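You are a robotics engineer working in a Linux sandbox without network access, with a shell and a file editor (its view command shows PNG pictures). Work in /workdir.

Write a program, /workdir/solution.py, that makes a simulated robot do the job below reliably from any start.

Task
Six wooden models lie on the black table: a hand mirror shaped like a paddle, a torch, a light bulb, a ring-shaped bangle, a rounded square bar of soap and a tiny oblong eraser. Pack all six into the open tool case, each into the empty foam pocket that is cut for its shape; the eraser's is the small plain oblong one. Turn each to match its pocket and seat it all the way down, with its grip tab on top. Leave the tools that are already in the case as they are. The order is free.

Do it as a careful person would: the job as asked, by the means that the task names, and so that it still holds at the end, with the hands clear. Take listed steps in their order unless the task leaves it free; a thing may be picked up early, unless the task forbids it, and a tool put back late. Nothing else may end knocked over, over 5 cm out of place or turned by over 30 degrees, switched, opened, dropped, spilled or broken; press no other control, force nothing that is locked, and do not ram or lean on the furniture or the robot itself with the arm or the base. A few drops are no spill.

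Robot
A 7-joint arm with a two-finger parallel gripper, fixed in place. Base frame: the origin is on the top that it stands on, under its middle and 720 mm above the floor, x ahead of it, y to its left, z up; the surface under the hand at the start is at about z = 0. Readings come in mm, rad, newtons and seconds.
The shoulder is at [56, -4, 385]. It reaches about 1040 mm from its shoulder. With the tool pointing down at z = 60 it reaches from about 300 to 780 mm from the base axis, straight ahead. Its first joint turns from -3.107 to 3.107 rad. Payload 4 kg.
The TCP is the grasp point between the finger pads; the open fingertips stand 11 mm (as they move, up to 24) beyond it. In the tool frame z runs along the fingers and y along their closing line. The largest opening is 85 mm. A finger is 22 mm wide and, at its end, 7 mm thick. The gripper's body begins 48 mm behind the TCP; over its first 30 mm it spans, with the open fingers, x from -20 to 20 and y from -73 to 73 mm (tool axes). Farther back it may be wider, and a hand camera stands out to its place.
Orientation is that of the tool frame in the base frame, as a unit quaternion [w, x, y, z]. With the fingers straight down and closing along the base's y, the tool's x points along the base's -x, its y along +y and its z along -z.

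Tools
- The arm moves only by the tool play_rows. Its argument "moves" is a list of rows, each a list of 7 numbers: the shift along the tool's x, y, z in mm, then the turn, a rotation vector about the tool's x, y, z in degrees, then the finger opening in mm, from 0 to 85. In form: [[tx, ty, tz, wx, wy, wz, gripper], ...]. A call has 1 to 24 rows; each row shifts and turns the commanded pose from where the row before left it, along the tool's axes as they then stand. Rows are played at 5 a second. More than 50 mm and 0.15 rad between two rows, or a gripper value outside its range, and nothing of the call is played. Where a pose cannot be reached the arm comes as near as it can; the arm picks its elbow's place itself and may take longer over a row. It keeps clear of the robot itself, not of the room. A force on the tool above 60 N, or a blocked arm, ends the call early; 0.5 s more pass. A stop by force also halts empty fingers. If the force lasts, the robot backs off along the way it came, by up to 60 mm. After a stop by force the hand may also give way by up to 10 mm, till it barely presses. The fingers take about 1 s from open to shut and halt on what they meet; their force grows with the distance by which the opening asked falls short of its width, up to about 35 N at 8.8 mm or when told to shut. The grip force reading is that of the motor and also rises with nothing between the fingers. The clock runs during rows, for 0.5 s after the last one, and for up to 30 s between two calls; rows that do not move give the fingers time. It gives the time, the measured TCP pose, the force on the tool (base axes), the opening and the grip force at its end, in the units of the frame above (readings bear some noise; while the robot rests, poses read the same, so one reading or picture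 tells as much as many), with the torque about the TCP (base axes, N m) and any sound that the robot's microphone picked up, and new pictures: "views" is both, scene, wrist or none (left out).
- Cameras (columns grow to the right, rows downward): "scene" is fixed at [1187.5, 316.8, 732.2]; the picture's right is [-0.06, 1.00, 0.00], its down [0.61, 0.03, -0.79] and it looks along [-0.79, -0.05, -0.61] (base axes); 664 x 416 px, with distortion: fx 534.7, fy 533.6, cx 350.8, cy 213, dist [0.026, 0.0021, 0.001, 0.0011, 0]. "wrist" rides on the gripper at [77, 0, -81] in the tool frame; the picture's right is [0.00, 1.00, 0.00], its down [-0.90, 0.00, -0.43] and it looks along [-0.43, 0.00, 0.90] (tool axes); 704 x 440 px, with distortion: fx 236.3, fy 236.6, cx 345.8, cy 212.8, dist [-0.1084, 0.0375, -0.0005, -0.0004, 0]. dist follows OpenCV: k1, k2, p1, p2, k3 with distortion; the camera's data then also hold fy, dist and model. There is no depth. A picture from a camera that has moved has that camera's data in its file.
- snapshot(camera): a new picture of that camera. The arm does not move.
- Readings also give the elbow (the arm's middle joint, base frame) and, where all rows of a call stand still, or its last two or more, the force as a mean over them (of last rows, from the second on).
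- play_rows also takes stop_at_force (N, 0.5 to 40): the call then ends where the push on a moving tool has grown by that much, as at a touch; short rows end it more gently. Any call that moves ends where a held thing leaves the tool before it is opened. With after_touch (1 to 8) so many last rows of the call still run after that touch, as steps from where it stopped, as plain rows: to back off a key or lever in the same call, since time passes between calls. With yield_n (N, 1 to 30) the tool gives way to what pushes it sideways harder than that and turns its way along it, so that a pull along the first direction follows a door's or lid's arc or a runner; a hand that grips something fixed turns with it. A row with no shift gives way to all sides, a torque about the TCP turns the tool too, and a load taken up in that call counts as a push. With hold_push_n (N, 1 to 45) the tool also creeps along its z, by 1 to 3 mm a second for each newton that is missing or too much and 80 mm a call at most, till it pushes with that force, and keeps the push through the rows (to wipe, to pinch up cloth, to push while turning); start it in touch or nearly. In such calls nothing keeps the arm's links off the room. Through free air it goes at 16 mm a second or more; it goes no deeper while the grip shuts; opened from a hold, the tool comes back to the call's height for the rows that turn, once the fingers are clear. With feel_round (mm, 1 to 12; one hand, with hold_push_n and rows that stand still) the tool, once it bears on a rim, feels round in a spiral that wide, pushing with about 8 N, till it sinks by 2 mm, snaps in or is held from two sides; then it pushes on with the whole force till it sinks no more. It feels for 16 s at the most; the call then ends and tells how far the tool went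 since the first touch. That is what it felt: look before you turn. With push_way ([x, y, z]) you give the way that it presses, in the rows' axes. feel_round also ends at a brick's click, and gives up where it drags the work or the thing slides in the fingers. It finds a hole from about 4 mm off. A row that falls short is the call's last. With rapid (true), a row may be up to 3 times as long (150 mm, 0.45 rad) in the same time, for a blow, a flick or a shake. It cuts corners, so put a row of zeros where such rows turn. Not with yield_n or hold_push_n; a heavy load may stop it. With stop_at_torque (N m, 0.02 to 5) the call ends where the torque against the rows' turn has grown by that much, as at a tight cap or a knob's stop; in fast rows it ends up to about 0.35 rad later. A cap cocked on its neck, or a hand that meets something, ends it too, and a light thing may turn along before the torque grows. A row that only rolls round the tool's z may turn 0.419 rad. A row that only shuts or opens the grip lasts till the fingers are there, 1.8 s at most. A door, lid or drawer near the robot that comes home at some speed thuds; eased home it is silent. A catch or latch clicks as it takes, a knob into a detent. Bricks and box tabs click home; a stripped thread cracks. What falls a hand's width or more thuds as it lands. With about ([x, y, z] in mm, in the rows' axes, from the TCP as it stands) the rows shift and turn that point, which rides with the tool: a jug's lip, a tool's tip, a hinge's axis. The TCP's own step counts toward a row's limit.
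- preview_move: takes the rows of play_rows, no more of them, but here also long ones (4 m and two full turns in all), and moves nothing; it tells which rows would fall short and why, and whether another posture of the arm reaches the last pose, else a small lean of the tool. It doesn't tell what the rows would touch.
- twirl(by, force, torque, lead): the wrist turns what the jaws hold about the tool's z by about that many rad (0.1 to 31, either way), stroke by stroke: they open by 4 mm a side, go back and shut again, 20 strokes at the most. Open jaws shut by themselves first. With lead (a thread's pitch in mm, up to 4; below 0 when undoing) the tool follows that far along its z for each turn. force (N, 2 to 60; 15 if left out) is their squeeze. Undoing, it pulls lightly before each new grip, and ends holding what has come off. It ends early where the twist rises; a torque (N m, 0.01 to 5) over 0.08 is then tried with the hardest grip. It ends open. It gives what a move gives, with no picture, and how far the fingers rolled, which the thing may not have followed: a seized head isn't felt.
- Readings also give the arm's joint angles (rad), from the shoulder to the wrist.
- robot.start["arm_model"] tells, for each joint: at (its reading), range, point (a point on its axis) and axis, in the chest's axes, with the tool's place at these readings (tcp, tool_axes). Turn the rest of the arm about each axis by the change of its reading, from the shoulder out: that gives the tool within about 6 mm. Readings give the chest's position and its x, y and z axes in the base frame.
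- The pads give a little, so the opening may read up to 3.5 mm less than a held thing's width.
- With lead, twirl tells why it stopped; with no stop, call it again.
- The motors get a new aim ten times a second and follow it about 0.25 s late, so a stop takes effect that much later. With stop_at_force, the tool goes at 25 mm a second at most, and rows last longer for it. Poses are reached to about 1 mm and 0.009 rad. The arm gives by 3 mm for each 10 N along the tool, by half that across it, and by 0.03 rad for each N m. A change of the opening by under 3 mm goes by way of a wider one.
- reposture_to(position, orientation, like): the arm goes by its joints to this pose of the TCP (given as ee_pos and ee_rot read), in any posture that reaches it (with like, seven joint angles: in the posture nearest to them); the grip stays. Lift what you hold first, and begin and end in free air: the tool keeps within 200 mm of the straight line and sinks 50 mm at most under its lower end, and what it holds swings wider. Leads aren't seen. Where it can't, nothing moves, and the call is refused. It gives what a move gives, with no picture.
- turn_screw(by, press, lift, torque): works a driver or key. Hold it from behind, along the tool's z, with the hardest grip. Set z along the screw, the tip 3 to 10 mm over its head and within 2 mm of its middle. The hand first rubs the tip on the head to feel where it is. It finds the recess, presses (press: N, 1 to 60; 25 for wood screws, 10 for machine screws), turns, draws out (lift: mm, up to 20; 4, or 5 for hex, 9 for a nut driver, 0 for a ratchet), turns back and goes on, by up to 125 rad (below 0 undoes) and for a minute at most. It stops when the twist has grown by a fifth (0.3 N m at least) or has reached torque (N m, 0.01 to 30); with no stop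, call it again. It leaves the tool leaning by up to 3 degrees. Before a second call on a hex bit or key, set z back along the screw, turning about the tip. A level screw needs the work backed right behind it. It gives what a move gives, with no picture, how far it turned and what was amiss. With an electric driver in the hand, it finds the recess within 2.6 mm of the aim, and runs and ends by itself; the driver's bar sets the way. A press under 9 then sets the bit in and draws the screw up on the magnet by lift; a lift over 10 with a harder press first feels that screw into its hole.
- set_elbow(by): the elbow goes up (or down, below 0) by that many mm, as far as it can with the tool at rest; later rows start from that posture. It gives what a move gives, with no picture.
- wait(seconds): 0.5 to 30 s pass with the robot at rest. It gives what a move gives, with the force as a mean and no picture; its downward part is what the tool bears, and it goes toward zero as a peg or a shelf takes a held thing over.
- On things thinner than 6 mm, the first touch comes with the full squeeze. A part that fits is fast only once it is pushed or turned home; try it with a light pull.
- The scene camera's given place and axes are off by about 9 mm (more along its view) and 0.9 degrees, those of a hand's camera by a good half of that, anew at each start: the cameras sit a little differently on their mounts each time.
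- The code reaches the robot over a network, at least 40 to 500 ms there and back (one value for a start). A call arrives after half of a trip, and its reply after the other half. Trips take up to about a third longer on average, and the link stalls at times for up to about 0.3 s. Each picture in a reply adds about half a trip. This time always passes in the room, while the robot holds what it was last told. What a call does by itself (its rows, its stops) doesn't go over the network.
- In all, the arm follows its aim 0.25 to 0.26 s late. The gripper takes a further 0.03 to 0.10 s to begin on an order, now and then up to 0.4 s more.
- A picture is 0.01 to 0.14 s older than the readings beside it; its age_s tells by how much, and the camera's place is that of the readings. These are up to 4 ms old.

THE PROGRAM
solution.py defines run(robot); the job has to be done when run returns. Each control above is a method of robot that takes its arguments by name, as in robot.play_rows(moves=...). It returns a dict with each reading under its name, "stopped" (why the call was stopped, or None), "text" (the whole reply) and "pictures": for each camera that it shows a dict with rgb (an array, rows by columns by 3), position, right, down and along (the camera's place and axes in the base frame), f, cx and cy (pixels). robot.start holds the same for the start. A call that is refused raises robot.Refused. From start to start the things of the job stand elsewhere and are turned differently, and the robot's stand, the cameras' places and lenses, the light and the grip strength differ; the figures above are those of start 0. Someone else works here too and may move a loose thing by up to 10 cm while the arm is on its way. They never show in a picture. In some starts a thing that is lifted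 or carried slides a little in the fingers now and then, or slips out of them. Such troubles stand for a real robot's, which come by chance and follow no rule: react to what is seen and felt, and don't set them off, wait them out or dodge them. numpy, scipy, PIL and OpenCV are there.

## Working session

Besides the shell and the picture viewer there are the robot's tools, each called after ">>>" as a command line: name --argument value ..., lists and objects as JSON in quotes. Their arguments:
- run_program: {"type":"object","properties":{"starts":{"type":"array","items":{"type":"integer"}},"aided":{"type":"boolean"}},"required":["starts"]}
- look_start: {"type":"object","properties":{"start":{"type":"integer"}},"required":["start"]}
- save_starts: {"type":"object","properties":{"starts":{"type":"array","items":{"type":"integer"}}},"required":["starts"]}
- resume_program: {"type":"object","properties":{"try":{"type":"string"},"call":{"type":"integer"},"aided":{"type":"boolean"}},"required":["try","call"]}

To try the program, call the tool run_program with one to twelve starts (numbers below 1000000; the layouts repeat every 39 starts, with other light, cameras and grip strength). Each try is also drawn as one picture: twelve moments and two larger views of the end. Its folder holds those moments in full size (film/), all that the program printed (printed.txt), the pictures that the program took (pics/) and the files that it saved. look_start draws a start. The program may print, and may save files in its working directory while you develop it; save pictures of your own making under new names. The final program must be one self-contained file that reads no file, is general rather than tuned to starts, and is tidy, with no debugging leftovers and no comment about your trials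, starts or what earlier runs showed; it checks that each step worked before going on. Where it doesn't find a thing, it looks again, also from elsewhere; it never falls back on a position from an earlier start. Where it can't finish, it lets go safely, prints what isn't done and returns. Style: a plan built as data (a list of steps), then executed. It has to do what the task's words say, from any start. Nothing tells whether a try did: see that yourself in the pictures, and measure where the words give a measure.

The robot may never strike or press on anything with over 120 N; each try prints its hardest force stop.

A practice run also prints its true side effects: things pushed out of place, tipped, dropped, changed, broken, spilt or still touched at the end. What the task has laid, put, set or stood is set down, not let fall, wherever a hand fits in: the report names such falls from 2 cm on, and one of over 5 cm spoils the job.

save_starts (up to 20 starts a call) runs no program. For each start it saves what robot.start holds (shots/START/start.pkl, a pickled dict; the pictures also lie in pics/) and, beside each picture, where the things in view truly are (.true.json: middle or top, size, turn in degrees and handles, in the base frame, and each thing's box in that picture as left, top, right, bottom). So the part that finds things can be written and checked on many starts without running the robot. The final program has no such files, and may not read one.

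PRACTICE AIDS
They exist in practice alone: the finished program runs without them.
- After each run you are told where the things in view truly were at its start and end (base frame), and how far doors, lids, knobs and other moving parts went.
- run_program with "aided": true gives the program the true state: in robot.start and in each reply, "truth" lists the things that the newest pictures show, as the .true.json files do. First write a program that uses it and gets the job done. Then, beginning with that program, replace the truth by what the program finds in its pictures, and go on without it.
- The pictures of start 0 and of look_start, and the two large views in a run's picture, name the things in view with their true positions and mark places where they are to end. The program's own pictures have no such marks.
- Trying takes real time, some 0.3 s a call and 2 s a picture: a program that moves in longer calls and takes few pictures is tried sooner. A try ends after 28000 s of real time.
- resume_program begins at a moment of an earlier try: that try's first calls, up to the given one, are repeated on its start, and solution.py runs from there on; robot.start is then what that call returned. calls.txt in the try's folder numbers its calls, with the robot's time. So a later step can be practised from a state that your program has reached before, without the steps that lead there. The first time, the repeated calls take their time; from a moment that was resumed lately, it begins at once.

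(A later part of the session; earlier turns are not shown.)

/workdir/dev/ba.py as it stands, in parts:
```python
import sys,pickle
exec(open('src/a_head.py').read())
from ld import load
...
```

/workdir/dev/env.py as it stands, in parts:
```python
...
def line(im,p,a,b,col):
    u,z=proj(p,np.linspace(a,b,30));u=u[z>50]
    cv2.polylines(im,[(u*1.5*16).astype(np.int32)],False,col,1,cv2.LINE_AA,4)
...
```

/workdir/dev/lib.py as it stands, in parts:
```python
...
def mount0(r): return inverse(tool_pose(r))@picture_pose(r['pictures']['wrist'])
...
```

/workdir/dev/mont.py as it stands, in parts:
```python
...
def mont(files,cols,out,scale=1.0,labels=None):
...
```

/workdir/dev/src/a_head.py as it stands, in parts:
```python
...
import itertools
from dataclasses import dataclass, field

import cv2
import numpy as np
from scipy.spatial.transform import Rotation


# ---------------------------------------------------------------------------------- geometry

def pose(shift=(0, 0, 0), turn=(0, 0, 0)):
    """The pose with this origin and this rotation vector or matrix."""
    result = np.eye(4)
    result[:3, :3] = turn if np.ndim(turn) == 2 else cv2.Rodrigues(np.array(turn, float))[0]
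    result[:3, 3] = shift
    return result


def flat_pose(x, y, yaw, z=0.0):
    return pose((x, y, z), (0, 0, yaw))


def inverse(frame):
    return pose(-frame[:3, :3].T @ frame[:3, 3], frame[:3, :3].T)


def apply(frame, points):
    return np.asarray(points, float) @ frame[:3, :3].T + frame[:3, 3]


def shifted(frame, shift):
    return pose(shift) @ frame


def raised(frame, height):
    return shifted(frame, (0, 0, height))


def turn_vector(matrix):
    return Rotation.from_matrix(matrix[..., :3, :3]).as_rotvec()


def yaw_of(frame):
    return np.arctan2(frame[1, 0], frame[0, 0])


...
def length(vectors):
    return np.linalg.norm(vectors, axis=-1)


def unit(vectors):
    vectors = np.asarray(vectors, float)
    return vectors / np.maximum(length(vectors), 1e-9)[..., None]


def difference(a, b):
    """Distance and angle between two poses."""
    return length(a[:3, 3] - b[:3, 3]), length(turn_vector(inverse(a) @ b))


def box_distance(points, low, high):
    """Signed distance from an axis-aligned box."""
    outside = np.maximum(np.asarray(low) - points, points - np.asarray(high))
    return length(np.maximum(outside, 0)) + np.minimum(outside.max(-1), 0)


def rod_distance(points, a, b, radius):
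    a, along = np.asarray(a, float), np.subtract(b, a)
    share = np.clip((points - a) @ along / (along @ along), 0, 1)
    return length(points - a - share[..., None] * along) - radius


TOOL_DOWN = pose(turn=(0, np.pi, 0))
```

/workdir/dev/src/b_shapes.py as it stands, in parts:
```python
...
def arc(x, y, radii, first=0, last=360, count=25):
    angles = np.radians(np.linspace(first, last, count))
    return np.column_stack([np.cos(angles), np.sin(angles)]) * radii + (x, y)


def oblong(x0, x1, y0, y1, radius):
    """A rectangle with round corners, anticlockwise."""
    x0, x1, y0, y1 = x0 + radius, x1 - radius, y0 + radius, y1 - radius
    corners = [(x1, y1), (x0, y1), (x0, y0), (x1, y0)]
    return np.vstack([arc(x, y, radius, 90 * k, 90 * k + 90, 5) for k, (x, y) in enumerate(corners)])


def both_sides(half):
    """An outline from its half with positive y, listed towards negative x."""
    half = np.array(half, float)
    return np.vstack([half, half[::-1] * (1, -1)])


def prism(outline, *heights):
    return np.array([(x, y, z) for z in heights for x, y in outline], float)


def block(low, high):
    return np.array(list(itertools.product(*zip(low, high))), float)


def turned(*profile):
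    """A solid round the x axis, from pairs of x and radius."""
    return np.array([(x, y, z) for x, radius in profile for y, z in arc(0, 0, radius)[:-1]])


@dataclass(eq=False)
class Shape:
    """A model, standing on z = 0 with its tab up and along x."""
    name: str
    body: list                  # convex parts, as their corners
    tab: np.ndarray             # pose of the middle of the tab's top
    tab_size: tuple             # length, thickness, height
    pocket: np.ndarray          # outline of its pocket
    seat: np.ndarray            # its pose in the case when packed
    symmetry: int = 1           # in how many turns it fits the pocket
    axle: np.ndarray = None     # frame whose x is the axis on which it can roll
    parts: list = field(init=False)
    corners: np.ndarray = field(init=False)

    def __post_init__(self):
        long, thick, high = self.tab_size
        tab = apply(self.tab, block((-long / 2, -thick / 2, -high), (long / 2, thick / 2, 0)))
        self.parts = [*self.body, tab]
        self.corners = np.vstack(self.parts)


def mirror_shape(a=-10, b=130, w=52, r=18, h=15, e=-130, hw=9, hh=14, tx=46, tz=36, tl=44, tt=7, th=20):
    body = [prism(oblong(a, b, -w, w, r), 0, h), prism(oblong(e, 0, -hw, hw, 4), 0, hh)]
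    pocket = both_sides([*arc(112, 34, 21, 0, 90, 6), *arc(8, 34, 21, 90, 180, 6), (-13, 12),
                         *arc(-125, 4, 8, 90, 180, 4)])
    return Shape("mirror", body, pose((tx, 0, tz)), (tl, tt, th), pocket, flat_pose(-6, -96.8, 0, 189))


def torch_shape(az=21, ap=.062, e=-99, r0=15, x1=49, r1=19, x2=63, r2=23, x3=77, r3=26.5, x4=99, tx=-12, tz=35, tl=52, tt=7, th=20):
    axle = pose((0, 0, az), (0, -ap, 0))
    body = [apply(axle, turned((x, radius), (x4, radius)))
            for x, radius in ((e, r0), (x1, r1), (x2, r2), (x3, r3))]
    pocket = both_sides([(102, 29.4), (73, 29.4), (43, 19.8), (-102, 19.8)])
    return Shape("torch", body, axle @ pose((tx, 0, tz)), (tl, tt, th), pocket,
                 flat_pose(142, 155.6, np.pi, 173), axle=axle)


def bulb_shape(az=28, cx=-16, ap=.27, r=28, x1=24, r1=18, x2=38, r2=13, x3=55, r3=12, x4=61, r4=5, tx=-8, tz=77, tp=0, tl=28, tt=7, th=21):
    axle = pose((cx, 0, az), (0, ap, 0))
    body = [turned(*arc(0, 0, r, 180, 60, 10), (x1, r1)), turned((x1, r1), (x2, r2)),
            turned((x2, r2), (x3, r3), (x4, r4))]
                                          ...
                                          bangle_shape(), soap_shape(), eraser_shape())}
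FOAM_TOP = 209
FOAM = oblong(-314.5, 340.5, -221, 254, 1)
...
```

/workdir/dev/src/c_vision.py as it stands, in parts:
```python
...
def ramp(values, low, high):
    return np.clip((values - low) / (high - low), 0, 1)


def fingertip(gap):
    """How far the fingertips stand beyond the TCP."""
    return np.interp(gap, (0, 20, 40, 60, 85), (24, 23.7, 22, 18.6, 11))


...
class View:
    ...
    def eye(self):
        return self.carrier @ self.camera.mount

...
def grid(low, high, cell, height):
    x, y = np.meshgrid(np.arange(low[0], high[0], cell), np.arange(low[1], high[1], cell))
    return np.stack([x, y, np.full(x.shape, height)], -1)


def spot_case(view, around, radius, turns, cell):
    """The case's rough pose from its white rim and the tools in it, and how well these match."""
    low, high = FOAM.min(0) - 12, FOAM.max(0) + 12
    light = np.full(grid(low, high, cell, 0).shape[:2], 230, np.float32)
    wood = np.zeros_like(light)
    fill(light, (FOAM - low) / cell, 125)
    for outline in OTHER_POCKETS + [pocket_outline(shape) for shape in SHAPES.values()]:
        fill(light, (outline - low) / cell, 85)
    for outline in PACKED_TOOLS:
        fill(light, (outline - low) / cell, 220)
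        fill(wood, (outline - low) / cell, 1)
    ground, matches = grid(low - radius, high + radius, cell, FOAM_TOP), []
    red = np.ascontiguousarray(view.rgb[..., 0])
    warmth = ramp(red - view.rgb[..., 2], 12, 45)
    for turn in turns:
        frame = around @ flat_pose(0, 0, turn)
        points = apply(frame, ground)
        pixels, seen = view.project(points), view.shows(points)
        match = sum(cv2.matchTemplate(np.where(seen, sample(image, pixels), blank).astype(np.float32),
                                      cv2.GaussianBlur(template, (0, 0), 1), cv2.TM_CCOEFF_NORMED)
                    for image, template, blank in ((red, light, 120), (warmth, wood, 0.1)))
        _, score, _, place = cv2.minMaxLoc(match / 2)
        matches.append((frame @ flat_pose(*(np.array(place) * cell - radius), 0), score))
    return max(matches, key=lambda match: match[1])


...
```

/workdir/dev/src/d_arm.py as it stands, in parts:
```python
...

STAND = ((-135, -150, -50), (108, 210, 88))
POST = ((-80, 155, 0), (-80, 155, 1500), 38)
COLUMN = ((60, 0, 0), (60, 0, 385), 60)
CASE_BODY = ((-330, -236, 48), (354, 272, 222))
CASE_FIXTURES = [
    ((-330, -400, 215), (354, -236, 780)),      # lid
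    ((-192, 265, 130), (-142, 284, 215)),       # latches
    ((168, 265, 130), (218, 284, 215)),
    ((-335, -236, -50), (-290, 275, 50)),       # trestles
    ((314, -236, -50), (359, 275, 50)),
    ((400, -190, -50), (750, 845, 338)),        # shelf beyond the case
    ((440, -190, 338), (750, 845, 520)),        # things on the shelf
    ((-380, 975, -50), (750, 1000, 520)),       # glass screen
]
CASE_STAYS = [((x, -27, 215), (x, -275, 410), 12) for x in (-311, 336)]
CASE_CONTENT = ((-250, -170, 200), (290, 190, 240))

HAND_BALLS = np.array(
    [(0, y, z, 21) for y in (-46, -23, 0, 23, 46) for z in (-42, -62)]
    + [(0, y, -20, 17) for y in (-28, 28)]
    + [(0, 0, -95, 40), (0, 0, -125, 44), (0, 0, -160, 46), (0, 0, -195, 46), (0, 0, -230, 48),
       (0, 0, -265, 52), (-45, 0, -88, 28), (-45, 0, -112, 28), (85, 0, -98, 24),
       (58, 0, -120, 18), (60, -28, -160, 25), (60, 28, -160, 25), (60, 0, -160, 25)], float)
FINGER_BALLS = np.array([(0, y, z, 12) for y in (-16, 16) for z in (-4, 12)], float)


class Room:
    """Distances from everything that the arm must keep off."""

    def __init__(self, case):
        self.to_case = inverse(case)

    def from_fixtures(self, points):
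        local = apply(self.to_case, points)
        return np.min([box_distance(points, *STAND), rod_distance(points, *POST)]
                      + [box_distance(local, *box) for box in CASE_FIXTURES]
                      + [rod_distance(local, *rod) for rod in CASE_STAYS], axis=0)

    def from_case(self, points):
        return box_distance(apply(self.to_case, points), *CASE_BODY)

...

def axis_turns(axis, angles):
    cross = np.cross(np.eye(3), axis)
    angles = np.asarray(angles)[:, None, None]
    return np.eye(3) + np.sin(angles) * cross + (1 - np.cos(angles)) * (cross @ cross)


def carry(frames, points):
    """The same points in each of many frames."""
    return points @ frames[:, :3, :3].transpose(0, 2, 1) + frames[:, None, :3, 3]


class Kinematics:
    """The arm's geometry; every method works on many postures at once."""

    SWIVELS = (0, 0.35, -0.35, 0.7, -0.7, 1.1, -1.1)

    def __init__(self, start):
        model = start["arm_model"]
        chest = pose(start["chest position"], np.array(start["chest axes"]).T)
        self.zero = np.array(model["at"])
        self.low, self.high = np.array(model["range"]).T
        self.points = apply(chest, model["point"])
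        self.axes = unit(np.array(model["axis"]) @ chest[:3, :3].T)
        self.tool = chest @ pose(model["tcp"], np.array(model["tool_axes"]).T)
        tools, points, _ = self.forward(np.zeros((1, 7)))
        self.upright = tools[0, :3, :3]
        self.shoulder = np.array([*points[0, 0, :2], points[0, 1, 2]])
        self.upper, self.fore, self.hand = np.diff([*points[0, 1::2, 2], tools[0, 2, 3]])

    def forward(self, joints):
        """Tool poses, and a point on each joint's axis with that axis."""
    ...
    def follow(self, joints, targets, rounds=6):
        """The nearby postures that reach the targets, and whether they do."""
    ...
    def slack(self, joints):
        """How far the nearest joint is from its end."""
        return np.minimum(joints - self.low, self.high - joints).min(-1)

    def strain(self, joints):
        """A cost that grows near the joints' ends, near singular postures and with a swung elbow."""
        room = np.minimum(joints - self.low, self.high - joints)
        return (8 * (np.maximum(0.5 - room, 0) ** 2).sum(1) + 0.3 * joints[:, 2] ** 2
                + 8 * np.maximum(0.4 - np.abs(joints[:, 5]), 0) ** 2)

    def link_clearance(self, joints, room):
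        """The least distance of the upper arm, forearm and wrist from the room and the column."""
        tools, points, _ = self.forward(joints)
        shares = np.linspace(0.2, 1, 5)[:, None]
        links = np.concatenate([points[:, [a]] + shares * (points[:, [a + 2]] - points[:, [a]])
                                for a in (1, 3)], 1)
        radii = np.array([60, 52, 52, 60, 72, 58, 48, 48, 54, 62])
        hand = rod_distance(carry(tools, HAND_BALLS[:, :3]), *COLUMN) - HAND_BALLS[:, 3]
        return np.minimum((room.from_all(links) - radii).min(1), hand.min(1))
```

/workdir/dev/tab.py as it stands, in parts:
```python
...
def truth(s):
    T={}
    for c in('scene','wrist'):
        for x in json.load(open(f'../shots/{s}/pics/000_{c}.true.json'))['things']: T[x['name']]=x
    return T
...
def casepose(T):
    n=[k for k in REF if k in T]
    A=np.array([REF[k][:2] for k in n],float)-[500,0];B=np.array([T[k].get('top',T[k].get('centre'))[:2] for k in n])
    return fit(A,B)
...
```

```bash
cd /workdir/dev; mkdir -p old; cp -r src old/src0
python - <<'EOF'
import re
p='src/a_head.py';s=open(p).read()
s=s.replace('''    outside = np.maximum(np.asarray(low) - points, points - np.asarray(high))
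    return length(np.maximum(outside, 0)) + np.minimum(outside.max(-1), 0)
''','''    outside = np.array([np.maximum(low[k] - points[..., k], points[..., k] - high[k]) for k in range(3)])
    return np.sqrt((np.maximum(outside, 0) ** 2).sum(0)) + np.minimum(outside.max(0), 0)
''')
s=s.replace('''def shifted(frame, shift):''','''def carry(frames, points):
    """The same points in each of many frames."""
    return points @ frames[:, :3, :3].transpose(0, 2, 1) + frames[:, None, :3, 3]


def shifted(frame, shift):''')
s=s.replace('''def turn_vector(matrix):''','''def turned_about(point, turn):
    """The motion that turns by this rotation vector about a point."""
    return pose(point, turn) @ pose(-np.asarray(point))


def turn_vector(matrix):''')
s=s.replace('from scipy.spatial.transform import Rotation','from scipy.sparse.csgraph import dijkstra\nfrom scipy.spatial import ConvexHull\nfrom scipy.spatial.transform import Rotation')
s=s.replace('from dataclasses import dataclass, field','from dataclasses import dataclass\nfrom functools import cache, cached_property')
s=s.replace('''

# ---------------------------------------------------------------------------------- geometry
''','''

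class Setback(Exception):
    """A step did not work."""


# ---------------------------------------------------------------------------------- geometry
''')
open(p,'w').write(s)

p='src/b_shapes.py';s=open(p).read()
a=s.index('@dataclass(eq=False)');b=s.index('FOAM_TOP = 209')
s=s[:a]+'''@dataclass(eq=False)
class Shape:
    """A model, standing on z = 0 with its tab up and along x."""
    name: str
    body: list                  # convex parts, as their corners
    tab: np.ndarray             # pose of the middle of the tab's top
    tab_size: tuple             # length, thickness, height
    centre: tuple               # of its weight
    pocket: np.ndarray          # outline of its pocket
    seat: np.ndarray            # its pose in the case when packed
    symmetry: int = 1           # in how many turns it fits the pocket
    axle: np.ndarray = None     # frame whose x is the axis on which it can roll

    @cached_property
    def parts(self):
        long, thick, high = self.tab_size
        return [*self.body, apply(self.tab, block((-long / 2, -thick / 2, -high), (long / 2, thick / 2, 0)))]

    @cached_property
    def corners(self):
        return np.vstack(self.parts)

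    @cached_property
    def radius(self):
        return length(self.corners - self.centre).max()

    @cached_property
    def boxes(self):
        """A few boxes that hold all of it."""
        parts = self.parts if len(self.body) < 5 else [np.vstack(self.body), self.parts[-1]]
        return [(part.min(0), part.max(0)) for part in parts]

    @cached_property
    def cloud(self):
        """Points spread through its boxes."""
        return np.array([point for low, high in self.boxes for point in itertools.product(
            *(np.linspace(a, b, 2 + int((b - a) / 30)) for a, b in zip(low, high)))])

    @cached_property
    def seats(self):
        return [self.seat @ flat_pose(0, 0, 2 * np.pi * k / self.symmetry) for k in range(self.symmetry)]

    def distance(self, points):
        return np.min([box_distance(points, *box) for box in self.boxes], axis=0)


def mirror_shape():
    body = [prism(oblong(-10, 129, -52, 52, 18.5), 0, 12.4), prism(oblong(-129.7, 0, -8.7, 8.7, 4), 0, 12)]
    pocket = both_sides([*arc(112, 34, 21, 0, 90, 6), *arc(8, 34, 21, 90, 180, 6), (-13, 12),
                         *arc(-125, 4, 8, 90, 180, 4)])
    return Shape("mirror", body, pose((43.3, 0, 35.6)), (44, 7, 20), (43, 0, 7), pocket,
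                 flat_pose(-6, -96.8, 0, 189))


def torch_shape():
    axle = pose((0, 0, 22.7), (0, -0.065, 0))
    body = [apply(axle, turned((x, radius), (98.8, radius)))
            for x, radius in ((-97.6, 15.5), (50.1, 19.2), (63.7, 22.9), (77.5, 26.5))]
    pocket = both_sides([(102, 29.4), (73, 29.4), (43, 19.8), (-102, 19.8)])
    return Shape("torch", body, axle @ pose((-11.1, 0, 33.8)), (49.6, 7, 20), (18, 0, 24), pocket,
                 flat_pose(142, 155.6, np.pi, 173), axle=axle)


def bulb_shape():
    axle = pose((-16.4, 0, 27.9), (0, 0.266, 0))
    body = [turned(*arc(0, 0, 28, 180, 60, 10), (25.1, 17.5)), turned((25.1, 17.5), (37.6, 12.8)),
            turned((37.6, 12.8), (55.2, 12.4), (61.7, 4))]
    pocket = both_sides([(47.5, 13), (44, 15.5), (20, 16.5), (12, 20), *arc(-17, 0, 31, 55, 180, 10)])
    return Shape("bulb", [apply(axle, part) for part in body], pose((-4.3, 0, 72.5), (0, 0.231, 0)),
                 (26, 7.5, 20), (-9, 0, 27), pocket, flat_pose(71, 79, np.radians(-128), 165), axle=axle)


def bangle_shape():
    outer, inner = arc(0.5, 1.7, (34, 38.4)), arc(0.5, 1.7, (25.5, 29.1))
    body = [prism([*outer[k:k + 2], *inner[k:k + 2]], 0, 12.4) for k in range(len(outer) - 1)]
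    body.append(prism(oblong(-14, 14, -39.2, -29, 3), 0, 12.4))
    pocket = np.array([*arc(0, 1.5, (36.7, 41), -62, 242), (-17, -39), (-13, -42.5), (13, -42.5), (17, -39)])
    return Shape("bangle", body, pose((0, -32.5, 31.2)), (11.5, 7.3, 18.4), (0, -2, 7), pocket,
                 flat_pose(-14, -2.1, np.radians(60), 191))


def soap_shape():
    body = [np.vstack([prism(oblong(-31, 31, -31, 31, 17), 5.8, 15.8),
                       prism(oblong(-27, 27, -27, 27, 13), 0, 21.6)])]
    return Shape("soap", body, pose((0, 0, 38.5)), (35.2, 7, 20.5), (0, 0, 12), oblong(-34, 34, -34, 34, 21),
                 flat_pose(80, -0.9, 0, 185), symmetry=4)


def eraser_shape():
    return Shape("eraser", [prism(oblong(-12, 12, -20, 20, 4.6), 0, 8.7)], pose((0, 0, 31)), (22, 5.3, 21),
                 (0, 0, 8), oblong(-20, 20, -31.7, 31.7, 8), flat_pose(-96, -46.9, 0, 193), symmetry=2)


SHAPES = [bulb_shape(), torch_shape(), mirror_shape(), soap_shape(), bangle_shape(), eraser_shape()]
'''+s[b:]
open(p,'w').write(s)

p='src/c_vision.py';s=open(p).read()
s=s.replace('SHAPES.values()','SHAPES')
open(p,'w').write(s)

p='src/d_arm.py';s=open(p).read()
a=s.index('STAND = ');b=s.index('def axis_turns')
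s=s[:a]+'''STAND = ((-135, -150, -50), (108, 210, 88))
POST = ((-80, 155, 0), (-80, 155, 1500), 38)
COLUMN = ((60, 0, 0), (60, 0, 385), 60)

# The workplace, in the case's frame.
TABLE = ((-730, -60), (390, 920))
CASE_BODY = ((-330, -236, 48), (354, 272, 222))
CASE_BOXES = [
    ((-330, -236, 48), (354, 272, FOAM_TOP)),
    ((-330, 254, 48), (354, 272, 222)),         # walls
    ((-330, -236, 48), (-314, 272, 222)),
    ((340, -236, 48), (354, 272, 222)),
    ((-330, -400, 215), (354, -236, 780)),      # lid
    ((-192, 265, 130), (-142, 284, 215)),       # latches
    ((168, 265, 130), (218, 284, 215)),
    ((-335, -236, -50), (-290, 275, 50)),       # trestles
    ((314, -236, -50), (359, 275, 50)),
    ((-140, 76, 200), (-80, 88, 231)),          # tabs of the packed tools
    ((-199, -74, 200), (-187, -14, 234)),
    ((-92, 149, 200), (-36, 161, 233)),
    ((193, -88, 200), (205, -26, 234)),
    ((241, -18, 200), (253, 38, 234)),
    ((400, -190, -50), (750, 845, 338)),        # shelf beyond the case
    ((440, -190, 338), (750, 845, 520)),        # things on the shelf
    ((-380, 975, -50), (750, 1000, 520)),       # glass screen
]
CASE_STAYS = [((x, -27, 215), (x, -275, 410), 12) for x in (-311, 336)]

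# Gripper body, camera and wrist as balls (x, y, z, radius) in the tool's frame, with 4 mm to spare.
HAND_BALLS = np.array(
    [(0, y, z, 25) for y in (-50, -25, 0, 25, 50) for z in (-42, -62)]
    + [(0, 0, -95, 44), (0, 0, -125, 48), (0, 0, -160, 50), (0, 0, -195, 50), (0, 0, -230, 52),
       (0, 0, -265, 56), (-45, 0, -88, 32), (-45, 0, -112, 32), (85, 0, -98, 28),
       (58, 0, -120, 22), (60, -28, -160, 29), (60, 28, -160, 29), (60, 0, -160, 29)], float)


def hand_balls(gap, load=()):
    """The whole hand as balls, with the points of what it holds."""
    tip = fingertip(gap)
    finger = np.array([(x, gap / 2 + 4, tip - back, 4) for x in (-7, 7) for back in (4, 18, 32)]
                      + [(0, gap / 2 + 16, tip - 48, 18)])
    return np.vstack([HAND_BALLS, finger, finger * (1, -1, 1, 1), *[(*point, 0) for point in load]])


class Room:
    """Where the case and the models are, and how far points lie from all that must not be hit."""

    def __init__(self, case, models=()):
        self.case, self.models = case, dict(models)

    def without(self, *shapes):
        return Room(self.case, {shape: frame for shape, frame in self.models.items() if shape not in shapes})

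    def from_things(self, points):
        local = apply(inverse(self.case), points)
        return np.min([box_distance(points, *STAND), rod_distance(points, *POST)]
                      + [box_distance(local, *box) for box in CASE_BOXES]
                      + [rod_distance(local, *rod) for rod in CASE_STAYS]
                      + [shape.distance(apply(inverse(frame), points)) for shape, frame in self.models.items()],
                      axis=0)

    def clearance(self, tools, balls):
        """For each tool pose, the least distance of the balls from the things, table and column."""
        points = carry(tools, balls[:, :3])
        distances = np.min([self.from_things(points), points[..., 2], rod_distance(points, *COLUMN)], axis=0)
        return (distances - balls[:, 3]).min(1)

    def hides(self, eye, points):
        """Which points on the table the case or the stand hides from an eye."""
        hidden = False
        for frame, box in ((inverse(self.case), CASE_BODY), (np.eye(4), STAND)):
            origin, ends = apply(frame, eye), apply(frame, points)
            crossings = [(np.array(corner) - origin) / (ends - origin + 1e-9) for corner in box]
            enters, leaves = np.minimum(*crossings).max(-1), np.maximum(*crossings).min(-1)
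            hidden = hidden | (enters < leaves) & (enters < 1) & (leaves > 0)
        return hidden & (points[..., 2] < 150)


'''+s[b:]
a=s.index('def carry(frames');b=s.index('class Kinematics')
s=s[:a]+s[b:]
a=s.index('    def link_clearance')
s=s[:a]+'''    def link_clearance(self, joints, room):
        """The least distance of the upper arm, forearm and wrist from the room."""
        _, points, _ = self.forward(joints)
        shares = np.linspace(0.2, 1, 5)[:, None]
        links = np.concatenate([points[:, [a]] + shares * (points[:, [a + 2]] - points[:, [a]])
                                for a in (1, 3)], 1)
        return (np.minimum(room.from_things(links), links[..., 2]) - self.LINK_RADII).min(1)

'''
s=s.replace('''1.1, -1.1)
''','''1.1, -1.1)
    LINK_RADII = np.array([60, 52, 52, 60, 72, 58, 48, 48, 54, 62])
''')
s=s.replace('''        self.points = apply(chest''','''        self.low[3] = max(self.low[3], 0.2)     # an arm that is stretched out follows rows badly
        self.points = apply(chest''')
open(p,'w').write(s)
EOF
cat > src/e_plan.py <<'EOF'

# ---------------------------------------------------------------------------------- planning

STANDOFF = pose((0, 0, -55))    # from a grip back to where the hand takes its last look
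HOVER = 45                      # height of a carried model over the foam or table before it is lowered


@dataclass
class Grip:
    hold: np.ndarray            # the tool's pose in the model's frame once the fingers are shut
    reach: np.ndarray           # the same before that; it differs where shutting turns the model
    width: float
    opening: float
    cost: float


@dataclass
class Transfer:
    """How a model gets from where it lies to its pocket, or to a better place on the table."""
    grip: Grip
    ready: np.ndarray           # posture before the grip
    escape: list                # shifts that lift the model clear
    goal: np.ndarray            # the model's pose at the end, in the case's frame
    hover: np.ndarray           # posture over the goal


@cache
def tab_grips(shape, twists=(0,)):
    """Grips across and along the tab, leaning about the closing line."""
    long, thick, _ = shape.tab_size
    depth = min(14, (shape.seat @ shape.tab)[2, 3] - FOAM_TOP - 1.5)
    grips = []
    for quarter, lean, twist in itertools.product(range(4), np.radians(np.arange(-35, 61, 5)), twists):
        lengthwise = quarter % 2
        width = long if lengthwise else thick
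        sunk = depth - 11 * abs(np.sin(lean))
        hold = (shape.tab @ flat_pose(0, 0, quarter * np.pi / 2) @ TOOL_DOWN
                @ pose((0, 0, 0.7 * sunk), (0, lean, 0))
                @ pose((0, 0, 0.3 * sunk / np.cos(lean) - fingertip(width))))
        fits = (shape.distance(apply(hold, HAND_BALLS[:, :3])) > HAND_BALLS[:, 3]).all()
        if fits and not (lengthwise and twist):
            cost = 1.2 * lengthwise + (1.5 if lean > 0 else 3) * lean ** 2 + 4 * abs(twist)
            grips.append(Grip(hold, turned_about(shape.tab[:3, 3], (0, 0, twist)) @ hold, width,
                              width + 26 + 25 * abs(twist), cost))
    return grips


def rise_over(goal):
    """How far above its goal a model is brought."""
    return HOVER + (FOAM_TOP - goal[2, 3] if goal[2, 3] > 100 else 0)


class Planner:
    """Chooses postures, routes, viewpoints and grips."""

    JOINT_WEIGHTS = np.array([1, 1, 0.8, 0.8, 0.6, 0.6, 0.4])

    def __init__(self, kinematics):
        self.kinematics = kinematics

    def effort(self, a, b):
        return length((a - b) * self.JOINT_WEIGHTS)

    def route(self, room, start, goal, balls):
        """Postures from start to goal, such that even moves of the joints between them hit nothing."""
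        nodes = np.vstack([start, goal, self.waypoints(start, goal)])
        ends, at_ends = self.margins(room, nodes[:2], balls)

        def free(joints):
            # A tight place at either end may be left and entered, on a way that widens.
            places, margins = self.margins(room, joints, balls)
            away = length(places[:, None] - ends)[..., None]
            wanted = np.minimum((at_ends - (2, 6) + (0.08, 0.4) * away).min(1), (22, 95))
            return (margins > wanted).all(1)

        nodes = np.vstack([nodes[:2], nodes[2:][free(nodes[2:])]])
        costs, checked = self.effort(nodes[:, None], nodes) + 0.2, set()
        while len(checked) < 250:
            totals, following = dijkstra(costs, indices=1, return_predecessors=True)
            if np.isinf(totals[0]):
                break
            path = [0]
            while path[-1] != 1:
                path.append(following[path[-1]])
            for a, b in set(itertools.pairwise(path)) - checked:
                checked.add((a, b))
                if not free(np.linspace(nodes[a], nodes[b], int(costs[a, b] / 0.03))).all():
                    costs[a, b] = costs[b, a] = 0
                    break
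            else:
                return nodes[path]
        return None

    def waypoints(self, start, goal):
        """Postures above and beside the direct way."""
        seeds = np.linspace(start, goal, 4)
        sideways = [(0, 0), (90, 0), (-90, 0), (0, 90), (0, -90)]
        shifts = np.array([pose((x, y, z)) for x, y in sideways for z in (40, 130, 250, 380)])
        targets = (shifts[:, None] @ self.kinematics.forward(seeds)[0]).reshape(-1, 4, 4)
        joints, _ = self.kinematics.follow(np.tile(seeds, (len(shifts), 1)), targets)
        reared = [seeds - angle * np.eye(7)[1] for angle in (0.15, 0.35, 0.6)]
        joints = np.vstack([joints, *reared])
        return joints[self.kinematics.slack(joints) > 0.02]

    def margins(self, room, joints, balls):
        """The tool's places, and for each the least clearance and the hand's height over the table."""
        tools = self.kinematics.forward(joints)[0]
        clearance = np.minimum(room.clearance(tools, balls), self.kinematics.link_clearance(joints, room))
        height = (carry(tools, balls[:, :3])[..., 2] - balls[:, 3]).min(1)
        return tools[:, :3, 3], np.column_stack([clearance, height])

    def viewpoints(self, room, joints, mount, point, distance, slant, earlier, margin):
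        """Postures that show a point from about this distance and slant, unlike earlier views; best first."""
        sight = np.array([-np.sin(0.2), 0, np.cos(0.2)])
        turns = Rotation.from_euler("ZYX", list(itertools.product(
            np.radians(np.arange(0, 360, 22.5)), np.pi + np.array([-0.4, -0.1, 0.2, 0.5, 0.8, 1.05]),
            (-0.5, 0, 0.5)))).as_matrix()
        tools = np.array([pose(point - turn @ (mount[:3, 3] + distance * sight), turn) for turn in turns])
        tools = tools[room.clearance(tools, hand_balls(85)) > margin]
        rays = tools[:, :3, :3] @ sight
        around = point + prism(arc(0, 0, distance / 5, count=7), 0)
        costs = (3 * np.abs(np.arccos(np.clip(-rays[:, 2], -1, 1)) - slant)
                 + 6 * room.hides(carry(tools, mount[None, :3, 3]), around).mean(1))
        for view in earlier:
            costs += 2.5 * np.exp(-(length(rays - unit(point - view.eye[:3, 3])) / 0.55) ** 2)
            costs += 1.2 * np.exp(-length(tools[:, :3, 1] - view.carrier[:3, 1]) ** 2)
        postures, index = self.kinematics.postures(tools)
        costs = costs[index] + self.kinematics.strain(postures) + 0.5 * self.effort(postures, joints)
        clear = self.kinematics.link_clearance(postures, room) > margin
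        return postures[clear][np.argsort(costs[clear])]

    def stances(self, room, tools, backs, gaps):
        """For each tool pose, the best posture at the pose from which the hand glides in, and its cost."""
        costs, best = np.full(len(tools), np.inf), np.zeros((len(tools), 7))
        clear = np.zeros(len(tools), bool)
        for gap in set(gaps):
            same = np.equal(gaps, gap)
            clear[same] = np.minimum(*(room.clearance(frames[same], hand_balls(gap))
                                       for frames in (tools, backs))) > 0
        outer, index = self.kinematics.postures(backs[clear])
        index = np.flatnonzero(clear)[index]
        inner, good = self.kinematics.follow(outer, tools[index])
        links = np.minimum(*(self.kinematics.link_clearance(joints, room) for joints in (inner, outer)))
        good &= (self.kinematics.slack(inner) > 0.03) & (links > 8)
        values = (np.maximum(self.kinematics.strain(inner), self.kinematics.strain(outer))
                  + 1.5 * ramp(links, 50, 8) ** 2 + 2 * ramp(room.clearance(tools, HAND_BALLS), 20, 0)[index] ** 2)
        for k in np.flatnonzero(good):
            if values[k] < costs[index[k]]:
                costs[index[k]], best[index[k]] = values[k], outer[k]
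        return costs, best

    def picks(self, room, frame, grips):
        tools = frame @ np.array([grip.reach for grip in grips])
        costs, postures = self.stances(room, tools, tools @ STANDOFF, [grip.opening for grip in grips])
        return costs + [grip.cost for grip in grips], postures

    def places(self, room, goal, grips):
        tools = room.case @ goal @ np.array([grip.hold for grip in grips])
        return self.stances(room, tools, raised(tools, rise_over(goal)), [grip.width + 14 for grip in grips])

    def escape(self, room, shape, frame, grip, posture):
        """Shifts that lift a gripped model, first drawing it out from under the case if need be."""
        tool = frame @ grip.reach
        load = apply(inverse(grip.hold), shape.cloud)
        balls = hand_balls(grip.width, load)
        ways = prism(arc(0, 0, 1, count=13)[:-1], 0) @ room.case[:3, :3].T
        for span in (0, 25, 50, 80, 120, 170):
            options = []
            for way in span * ways[:12 if span else 1]:
                shifts = [np.array([0, 0, 12]), way + (0, 0, 12), way + (0, 0, HOVER)]
                track = np.vstack([np.linspace(a, b, 6) for a, b in itertools.pairwise(shifts)])
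                tools = np.array([shifted(tool, shift) for shift in track])
                clearance = room.clearance(tools, balls)
                overhead = room.from_things(apply(tool, load) + way + (0, 0, 140)).min()
                if overhead < 12 or clearance.min() < min(clearance[0], 6) - 1:
                    continue
                joints, reached = self.kinematics.follow(np.tile(posture, (len(tools), 1)), tools, 8)
                if (reached.all() and self.kinematics.slack(joints).min() > 0
                        and self.kinematics.link_clearance(joints, room).min() > 8):
                    options.append((min(overhead, 30) + clearance.mean(), shifts))
            if options:
                return max(options, key=lambda option: option[0])[1]
        return None

    def transfer(self, room, shape, frame, grips, goals):
        """The easiest way to bring a model to one of the goals with a single grip, if there is one."""
        costs, ready = self.picks(room, frame, grips)
        usable = np.flatnonzero(np.isfinite(costs))
        grips, costs, ready = [grips[k] for k in usable], costs[usable], ready[usable]
        options = []
        for goal in goals if grips else ():
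            more, hover = self.places(room, goal, grips)
            totals = costs + more + 0.15 * self.effort(ready, hover)
            options += [(totals[k], grips[k], ready[k], goal, hover[k]) for k in np.flatnonzero(np.isfinite(more))]
        for _, grip, posture, goal, hover in sorted(options, key=lambda option: option[0])[:12]:
            if shifts := self.escape(room, shape, frame, grip, posture):
                return Transfer(grip, posture, shifts, goal, hover)
        return None

    def free_places(self, room, shape, frame):
        """Clear places on the table within easy reach, the handiest first, in the case's frame."""
        places = grid((-400, 400), (220, 740), 40, 0).reshape(-1, 3)
        points = apply(room.case, places)
        space = np.minimum(*(room.from_things(points + (0, 0, z)) for z in (10, 60))) - shape.radius
        costs = (np.abs(length(points[:, :2] - self.kinematics.shoulder[:2]) - 540)
                 + 0.3 * length(points - frame[:3, 3]) - 2 * np.minimum(space, 70))
        return [places[k] for k in np.argsort(costs) if space[k] > 10]

    def staging(self, room, shape, frame, grips):
        """A transfer to a place on the table from which one grip takes the model to its pocket."""
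        onward = tab_grips(shape)
        to_seat = np.min([self.places(room, seat, onward)[0] for seat in shape.seats], axis=0)
        for x, y, _ in self.free_places(room, shape, frame)[:12:3]:
            goals = [flat_pose(x, y, yaw) @ flat_pose(-shape.centre[0], 0, 0)
                     for yaw in np.radians(np.arange(0, 360, 30))]
            costs = np.array([(self.picks(room, room.case @ goal, onward)[0] + to_seat).min() for goal in goals])
            for limit in (costs.min() + 1, np.inf):
                handy = [goal for goal, cost in zip(goals, costs) if cost < limit]
                if found := self.transfer(room, shape, frame, grips, handy):
                    return found
        return None

    def next_transfer(self, room, shape):
        frame, room = room.models[shape], room.without(shape)
        return (self.transfer(room, shape, frame, tab_grips(shape), shape.seats)
                or self.staging(room, shape, frame, tab_grips(shape, (0, -0.3, 0.3, -0.6, 0.6))))

EOF
cat > t3.py <<'EOF'
from lib import *
from tab import truth,casepose
import sys
NAMES={'mirror':'wooden hand mirror','torch':'wooden torch','soap':'wooden soap bar','eraser':'wooden eraser','bulb':'wooden light bulb','bangle':'wooden bangle'}
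def trueroom(s):
    T=truth(s);th,R,t=casepose(T)
    return Room(flat_pose(*t,th),{sh:flat_pose(*T[NAMES[sh.name]]['centre'][:2],np.radians(T[NAMES[sh.name]]['yaw']+90*(sh.name=='eraser'))) for sh in SHAPES})
def desc(sh,g):
    h=inverse(sh.tab)@g.hold
    return f"{'E' if g.width>10 else 'S'}{np.degrees(np.arcsin(h[2,0])):.0f}"+('tw' if difference(g.hold,g.reach)[1]>.01 else '')
if __name__=='__main__':
  for s in map(int,sys.argv[1:]) if sys.argv[1:] else range(28):
    st=pickle.load(open(f'../shots/{s}/start.pkl','rb'));K=Kinematics(st);P=Planner(K);room=trueroom(s);q=np.array(st['joint angles']);m=mount0(st);out=[];t0=time.time()
    def go(goal,balls,room):
        global q
        r=P.route(room,q,goal,balls);q=goal
        return 'X' if r is None else str(len(r)-2)
    out.append(go(P.viewpoints(room,q,m,apply(room.case,(0,60,209)),340,.25,[],60)[0],hand_balls(85),room))
    for sh in SHAPES:
      for k in range(3):
        F=room.models[sh];V=P.viewpoints(room,q,m,apply(F,sh.centre),215,.55,[],25)
        a=go(V[0],hand_balls(85),room)
        t=P.next_transfer(room,sh)
        if t is None: out.append(sh.name[:3]+':NONE');break
        a+=go(t.ready,hand_balls(t.grip.opening),room)
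        q=K.follow(q[None],shifted(F@t.grip.reach,t.escape[-1])[None],8)[0][0]
        a+=go(t.hover,hand_balls(t.grip.width,apply(inverse(t.grip.hold),sh.cloud)),room.without(sh))
        room.models[sh]=room.case@t.goal
        e=length(t.escape[-1][:2])
        out.append(f"{sh.name[:3]}:{desc(sh,t.grip)}{'>%d'%round(e) if e else ''}/{a}"+('*' if t.goal[2,3]<100 else ''))
        if t.goal[2,3]>100: break
    print(s,' '.join(out),round(time.time()-t0),flush=True)
EOF
export OMP_NUM_THREADS=1 OPENBLAS_NUM_THREADS=1; timeout 560 python t3.py
```

```text
0 0 bul:S-5/101 tor:E25/111 mir:S-0/111 soa:E15/111 ban:S5/111 era:S-5/111 2
1 0 bul:S-0/001 tor:S25/001* tor:S5/011 mir:S-0/111 soa:S15/111 ban:S-0/111 era:E15/111 3
2 0 bul:S-10/111 tor:S10/111 mir:S10>80/111 soa:S5/111 ban:S-20/111 era:S10/111 3
3 0 bul:S-0/001 tor:S-0/101 mir:S30tw>50/111* mir:S-0/111 soa:S-0/111 ban:S5/111 era:S-0/111 3
4 0 bul:E40>25/111* bul:S10/111 tor:S-15/111 mir:NONE soa:S15/112 ban:S10/111 era:S45/111 4
5 0 bul:S35/132* bul:E20/011 tor:S25/111 mir:S-0/101* mir:E40/022 soa:S40/122 ban:S-5/112* ban:E25/001 era:E15/111 13
6 0 bul:S5/011 tor:S25/001* tor:S-0/111 mir:S-0/111 soa:S10/111 ban:S-0/111 era:S-5/111 3
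7 0 bul:S25/101 tor:S-0/101 mir:S-0>80/102 soa:E30/111 ban:S-5/111 era:S-5/111 2
8 0 bul:S-25/111* bul:E20/012 tor:S25/111 mir:S5/101* mir:E40/111 soa:E45/121 ban:S20/112* ban:E25/121 era:S30/122 11
9 0 bul:E25/102 tor:S10/111 mir:E-15>80/111* mir:S-15/001 soa:S15/111 ban:E45/122 era:S30/121 5
10 0 bul:S-0/011 tor:S50/100 mir:E50/111 soa:E50/111 ban:S-0/211 era:S-25/111 2
11 0 bul:S10/001 tor:S15/111 mir:S5>80/13X* mir:E20/111 soa:S5/111 ban:S20/111* ban:S10/111 era:E40>25/112 9
12 1 bul:S5/001 tor:E15/111 mir:S-20tw>120/111* mir:S-20/002 soa:S25/111 ban:S5/111 era:S-25/111 11
13 0 bul:S-0/101 tor:S45/111 mir:S40>120/111 soa:S-0/111 ban:S-0/111 era:S-5/111 3
14 0 bul:S-25/112 tor:S-0/111 mir:S-25>80/101 soa:S10/111 ban:S20/111 era:S-0/111 2
15 0 bul:S25/002 tor:S15/111 mir:S35/112 soa:S-20/111 ban:S-20/111 era:E20/111 3
16 0 bul:S-0/001 tor:E50/111* tor:S5/111 mir:S30/111 soa:E30/101 ban:E-25/112 era:S-0/111 3
17 0 bul:S-0/111 tor:E55/011 mir:S-0>50/111 soa:S5/111 ban:S-0/111 era:S-25/111 2
18 0 bul:S5/111 tor:E10/111 mir:S-20>170/101 soa:S-0/111 ban:S-0/111 era:S-0/111 2
19 0 bul:S20/001* bul:E20/111 tor:S25/111 mir:E40/112 soa:S40/122 ban:S20/123* ban:E25/112 era:S30/111 9
20 1 bul:S-0/001 tor:E30/001 mir:S-5>25/111 soa:S20/111 ban:S-0/111 era:S-5/111 2
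21 0 bul:S-25/001 tor:E40/111* tor:S5/111 mir:S-5>50/111 soa:S5/101 ban:S-0/111 era:S-0/111 3
22 0 bul:S5/011 tor:S15/101 mir:S25tw/111* mir:S-25/102 soa:S20/111 ban:S-15/111 era:S-0/102 4
23 0 bul:S-10/001 tor:S50/111 mir:S-0/112 soa:E20/111 ban:S-0/111 era:S-5/111 2
24 0 bul:S5/001 tor:S25tw/111* tor:E25/111 mir:S-5>80/101 soa:E20/111 ban:S-0/111 era:S-15/111 3
25 0 bul:S-0/011 tor:S50/011 mir:S-15/111 soa:S5/111 ban:S-0/101 era:S-5/111 2
26 0 bul:S-0/101 tor:S40tw/111* tor:S15/111 mir:S35tw>170/101* mir:S-25/111 soa:E15/111 ban:S-0/111 era:S-25/111 4
27 0 bul:S-0/111 tor:S15/001 mir:S-25>80/101 soa:S-0/111 ban:S-0/111 era:S-5/111 3
```

```bash
cd /workdir/dev; export OMP_NUM_THREADS=1 OPENBLAS_NUM_THREADS=1; cat > t4.py <<'EOF'
from t3 import *
for s in (4,11):
    st=pickle.load(open(f'../shots/{s}/start.pkl','rb'));K=Kinematics(st);P=Planner(K);room=trueroom(s)
    sh=SHAPES[2];F=room.models[sh];r=room.without(*SHAPES[:3])
    print(s,'tab',(F@sh.tab)[:3,3],apply(inverse(room.case)@F,sh.tab[:3,3]),np.degrees(yaw_of(F)))
    G=tab_grips(sh,(0,-.3,.3,-.6,.6));c,Q=P.picks(r,F,G)
    T=F@np.array([g.reach for g in G]);print('clear',[desc(sh,g) for g,x in zip(G,r.clearance(T,hand_balls(33))) if x>0][:60])
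    for k in np.argsort(c)[:8]:
        if np.isfinite(c[k]): print(desc(sh,G[k]),c[k].round(2),Q[k],P.escape(r,sh,F,G[k],Q[k]))
mont(['../shots/4/pics/000_scene.png','../shots/11/pics/000_scene.png'],1,'m1.png',1.6)
EOF
python t4.py
```

```text
4 tab [204.29 321.24  35.6 ] [ 95.71 328.76  35.6 ] -1.0
clear ['S-35tw', 'S-30tw', 'S-25tw', 'S-20tw', 'S20tw', 'S25tw', 'S30tw', 'S35tw', 'S40tw', 'S45tw', 'S50tw', 'S55tw', 'S55tw', 'S60tw', 'S60tw', 'E-35', 'E-30', 'E-25', 'E-20', 'E-15', 'S-35tw', 'S-30tw', 'S-25tw', 'S-20tw', 'S-15tw', 'S20tw', 'S25tw', 'S30tw', 'S35tw', 'S40tw', 'S45tw', 'S50tw', 'S55tw', 'E25', 'E30', 'E35', 'E40', 'E45', 'E50', 'E55', 'E60']
S40tw 3.29 [ 0.47  0.93  0.    2.04  2.21 -0.79 -0.21] [array([ 0,  0, 12]), array([  0., -80.,  12.]), array([  0., -80.,  45.])]
S35tw 3.33 [ 0.54  0.87  0.    2.09  2.19 -0.7  -0.25] [array([ 0,  0, 12]), array([  0., -80.,  12.]), array([  0., -80.,  45.])]
S45tw 3.38 [ 0.42  0.99  0.    1.99  2.23 -0.87 -0.17] [array([ 0,  0, 12]), array([  0., -80.,  12.]), array([  0., -80.,  45.])]
S30tw 3.48 [ 0.61  0.82  0.    2.13  2.19 -0.61 -0.32] [array([ 0,  0, 12]), array([  0., -80.,  12.]), array([  0., -80.,  45.])]
S50tw 3.55 [ 0.37  1.06  0.    1.93  2.25 -0.96 -0.15] [array([ 0,  0, 12]), array([  0., -80.,  12.]), array([  0., -80.,  45.])]
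E-15 3.56 [ 0.5   0.83 -0.69  2.44  2.16  0.42  1.58] [array([ 0,  0, 12]), array([  0., -25.,  12.]), array([  0., -25.,  45.])]
S25tw 3.78 [ 0.68  0.77  0.    2.16  2.2  -0.53 -0.4 ] [array([ 0,  0, 12]), array([  0., -80.,  12.]), array([  0., -80.,  45.])]
S55tw 3.78 [ 0.33  1.13  0.    1.87  2.27 -1.05 -0.13] [array([ 0,  0, 12]), array([  0., -80.,  12.]), array([  0., -80.,  45.])]
11 tab [252.67 285.47  35.6 ] [ 47.33 364.53  35.6 ] -43.0
clear ['S-35tw', 'S-30tw', 'S-25tw', 'S-20tw', 'S-15tw', 'S-10tw', 'S-5tw', 'S-5tw', 'S-0', 'S-0tw', 'S-0tw', 'S5', 'S5tw', 'S5tw', 'S10', 'S10tw', 'S10tw', 'S10tw', 'S10tw', 'S15', 'S15tw', 'S15tw', 'S15tw', 'S15tw', 'S20', 'S20tw', 'S20tw', 'S20tw', 'S20tw', 'S25', 'S25tw', 'S25tw', 'S25tw', 'S25tw', 'S30', 'S30tw', 'S30tw', 'S30tw', 'S30tw', 'S35', 'S35tw', 'S35tw', 'S35tw', 'S35tw', 'S40', 'S40tw', 'S40tw', 'S40tw', 'S40tw', 'S45', 'S45tw', 'S45tw', 'S45tw', 'S45tw', 'S50', 'S50tw', 'S50tw', 'S50tw', 'S50tw', 'S55']
S5 0.3 [ 0.59  0.82 -0.69  2.17 -2.02 -0.64  0.25] [array([ 0,  0, 12]), array([ -0., -80.,  12.]), array([ -0., -80.,  45.])]
S10 0.34 [ 0.91  0.74 -0.35  2.14 -2.27 -0.52  0.4 ] [array([ 0,  0, 12]), array([ -0., -80.,  12.]), array([ -0., -80.,  45.])]
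S-0 0.34 [ 0.49  0.82 -0.69  2.19 -2.04 -0.54  0.35] [array([ 0,  0, 12]), array([ -0., -80.,  12.]), array([ -0., -80.,  45.])]
S10 0.42 [ 1.04  0.7   0.35  2.23  2.11 -0.47 -0.53] [array([ 0,  0, 12]), array([ -0., -80.,  12.]), array([ -0., -80.,  45.])]
S15 0.42 [ 0.94  0.72  0.35  2.22  2.04 -0.56 -0.38] [array([ 0,  0, 12]), array([ -0., -80.,  12.]), array([ -0., -80.,  45.])]
S20 0.45 [ 0.85  0.75  0.35  2.2   2.01 -0.65 -0.26] [array([ 0,  0, 12]), array([ -0., -80.,  12.]), array([ -0., -80.,  45.])]
S-5 0.45 [ 0.39  0.81 -0.69  2.2  -2.11 -0.46  0.5 ] [array([ 0,  0, 12]), array([ -0., -80.,  12.]), array([ -0., -80.,  45.])]
S25 0.45 [ 0.51  0.77  0.    2.16  2.23 -0.53 -0.39] [array([ 0,  0, 12]), array([ -0., -80.,  12.]), array([ -0., -80.,  45.])]
```

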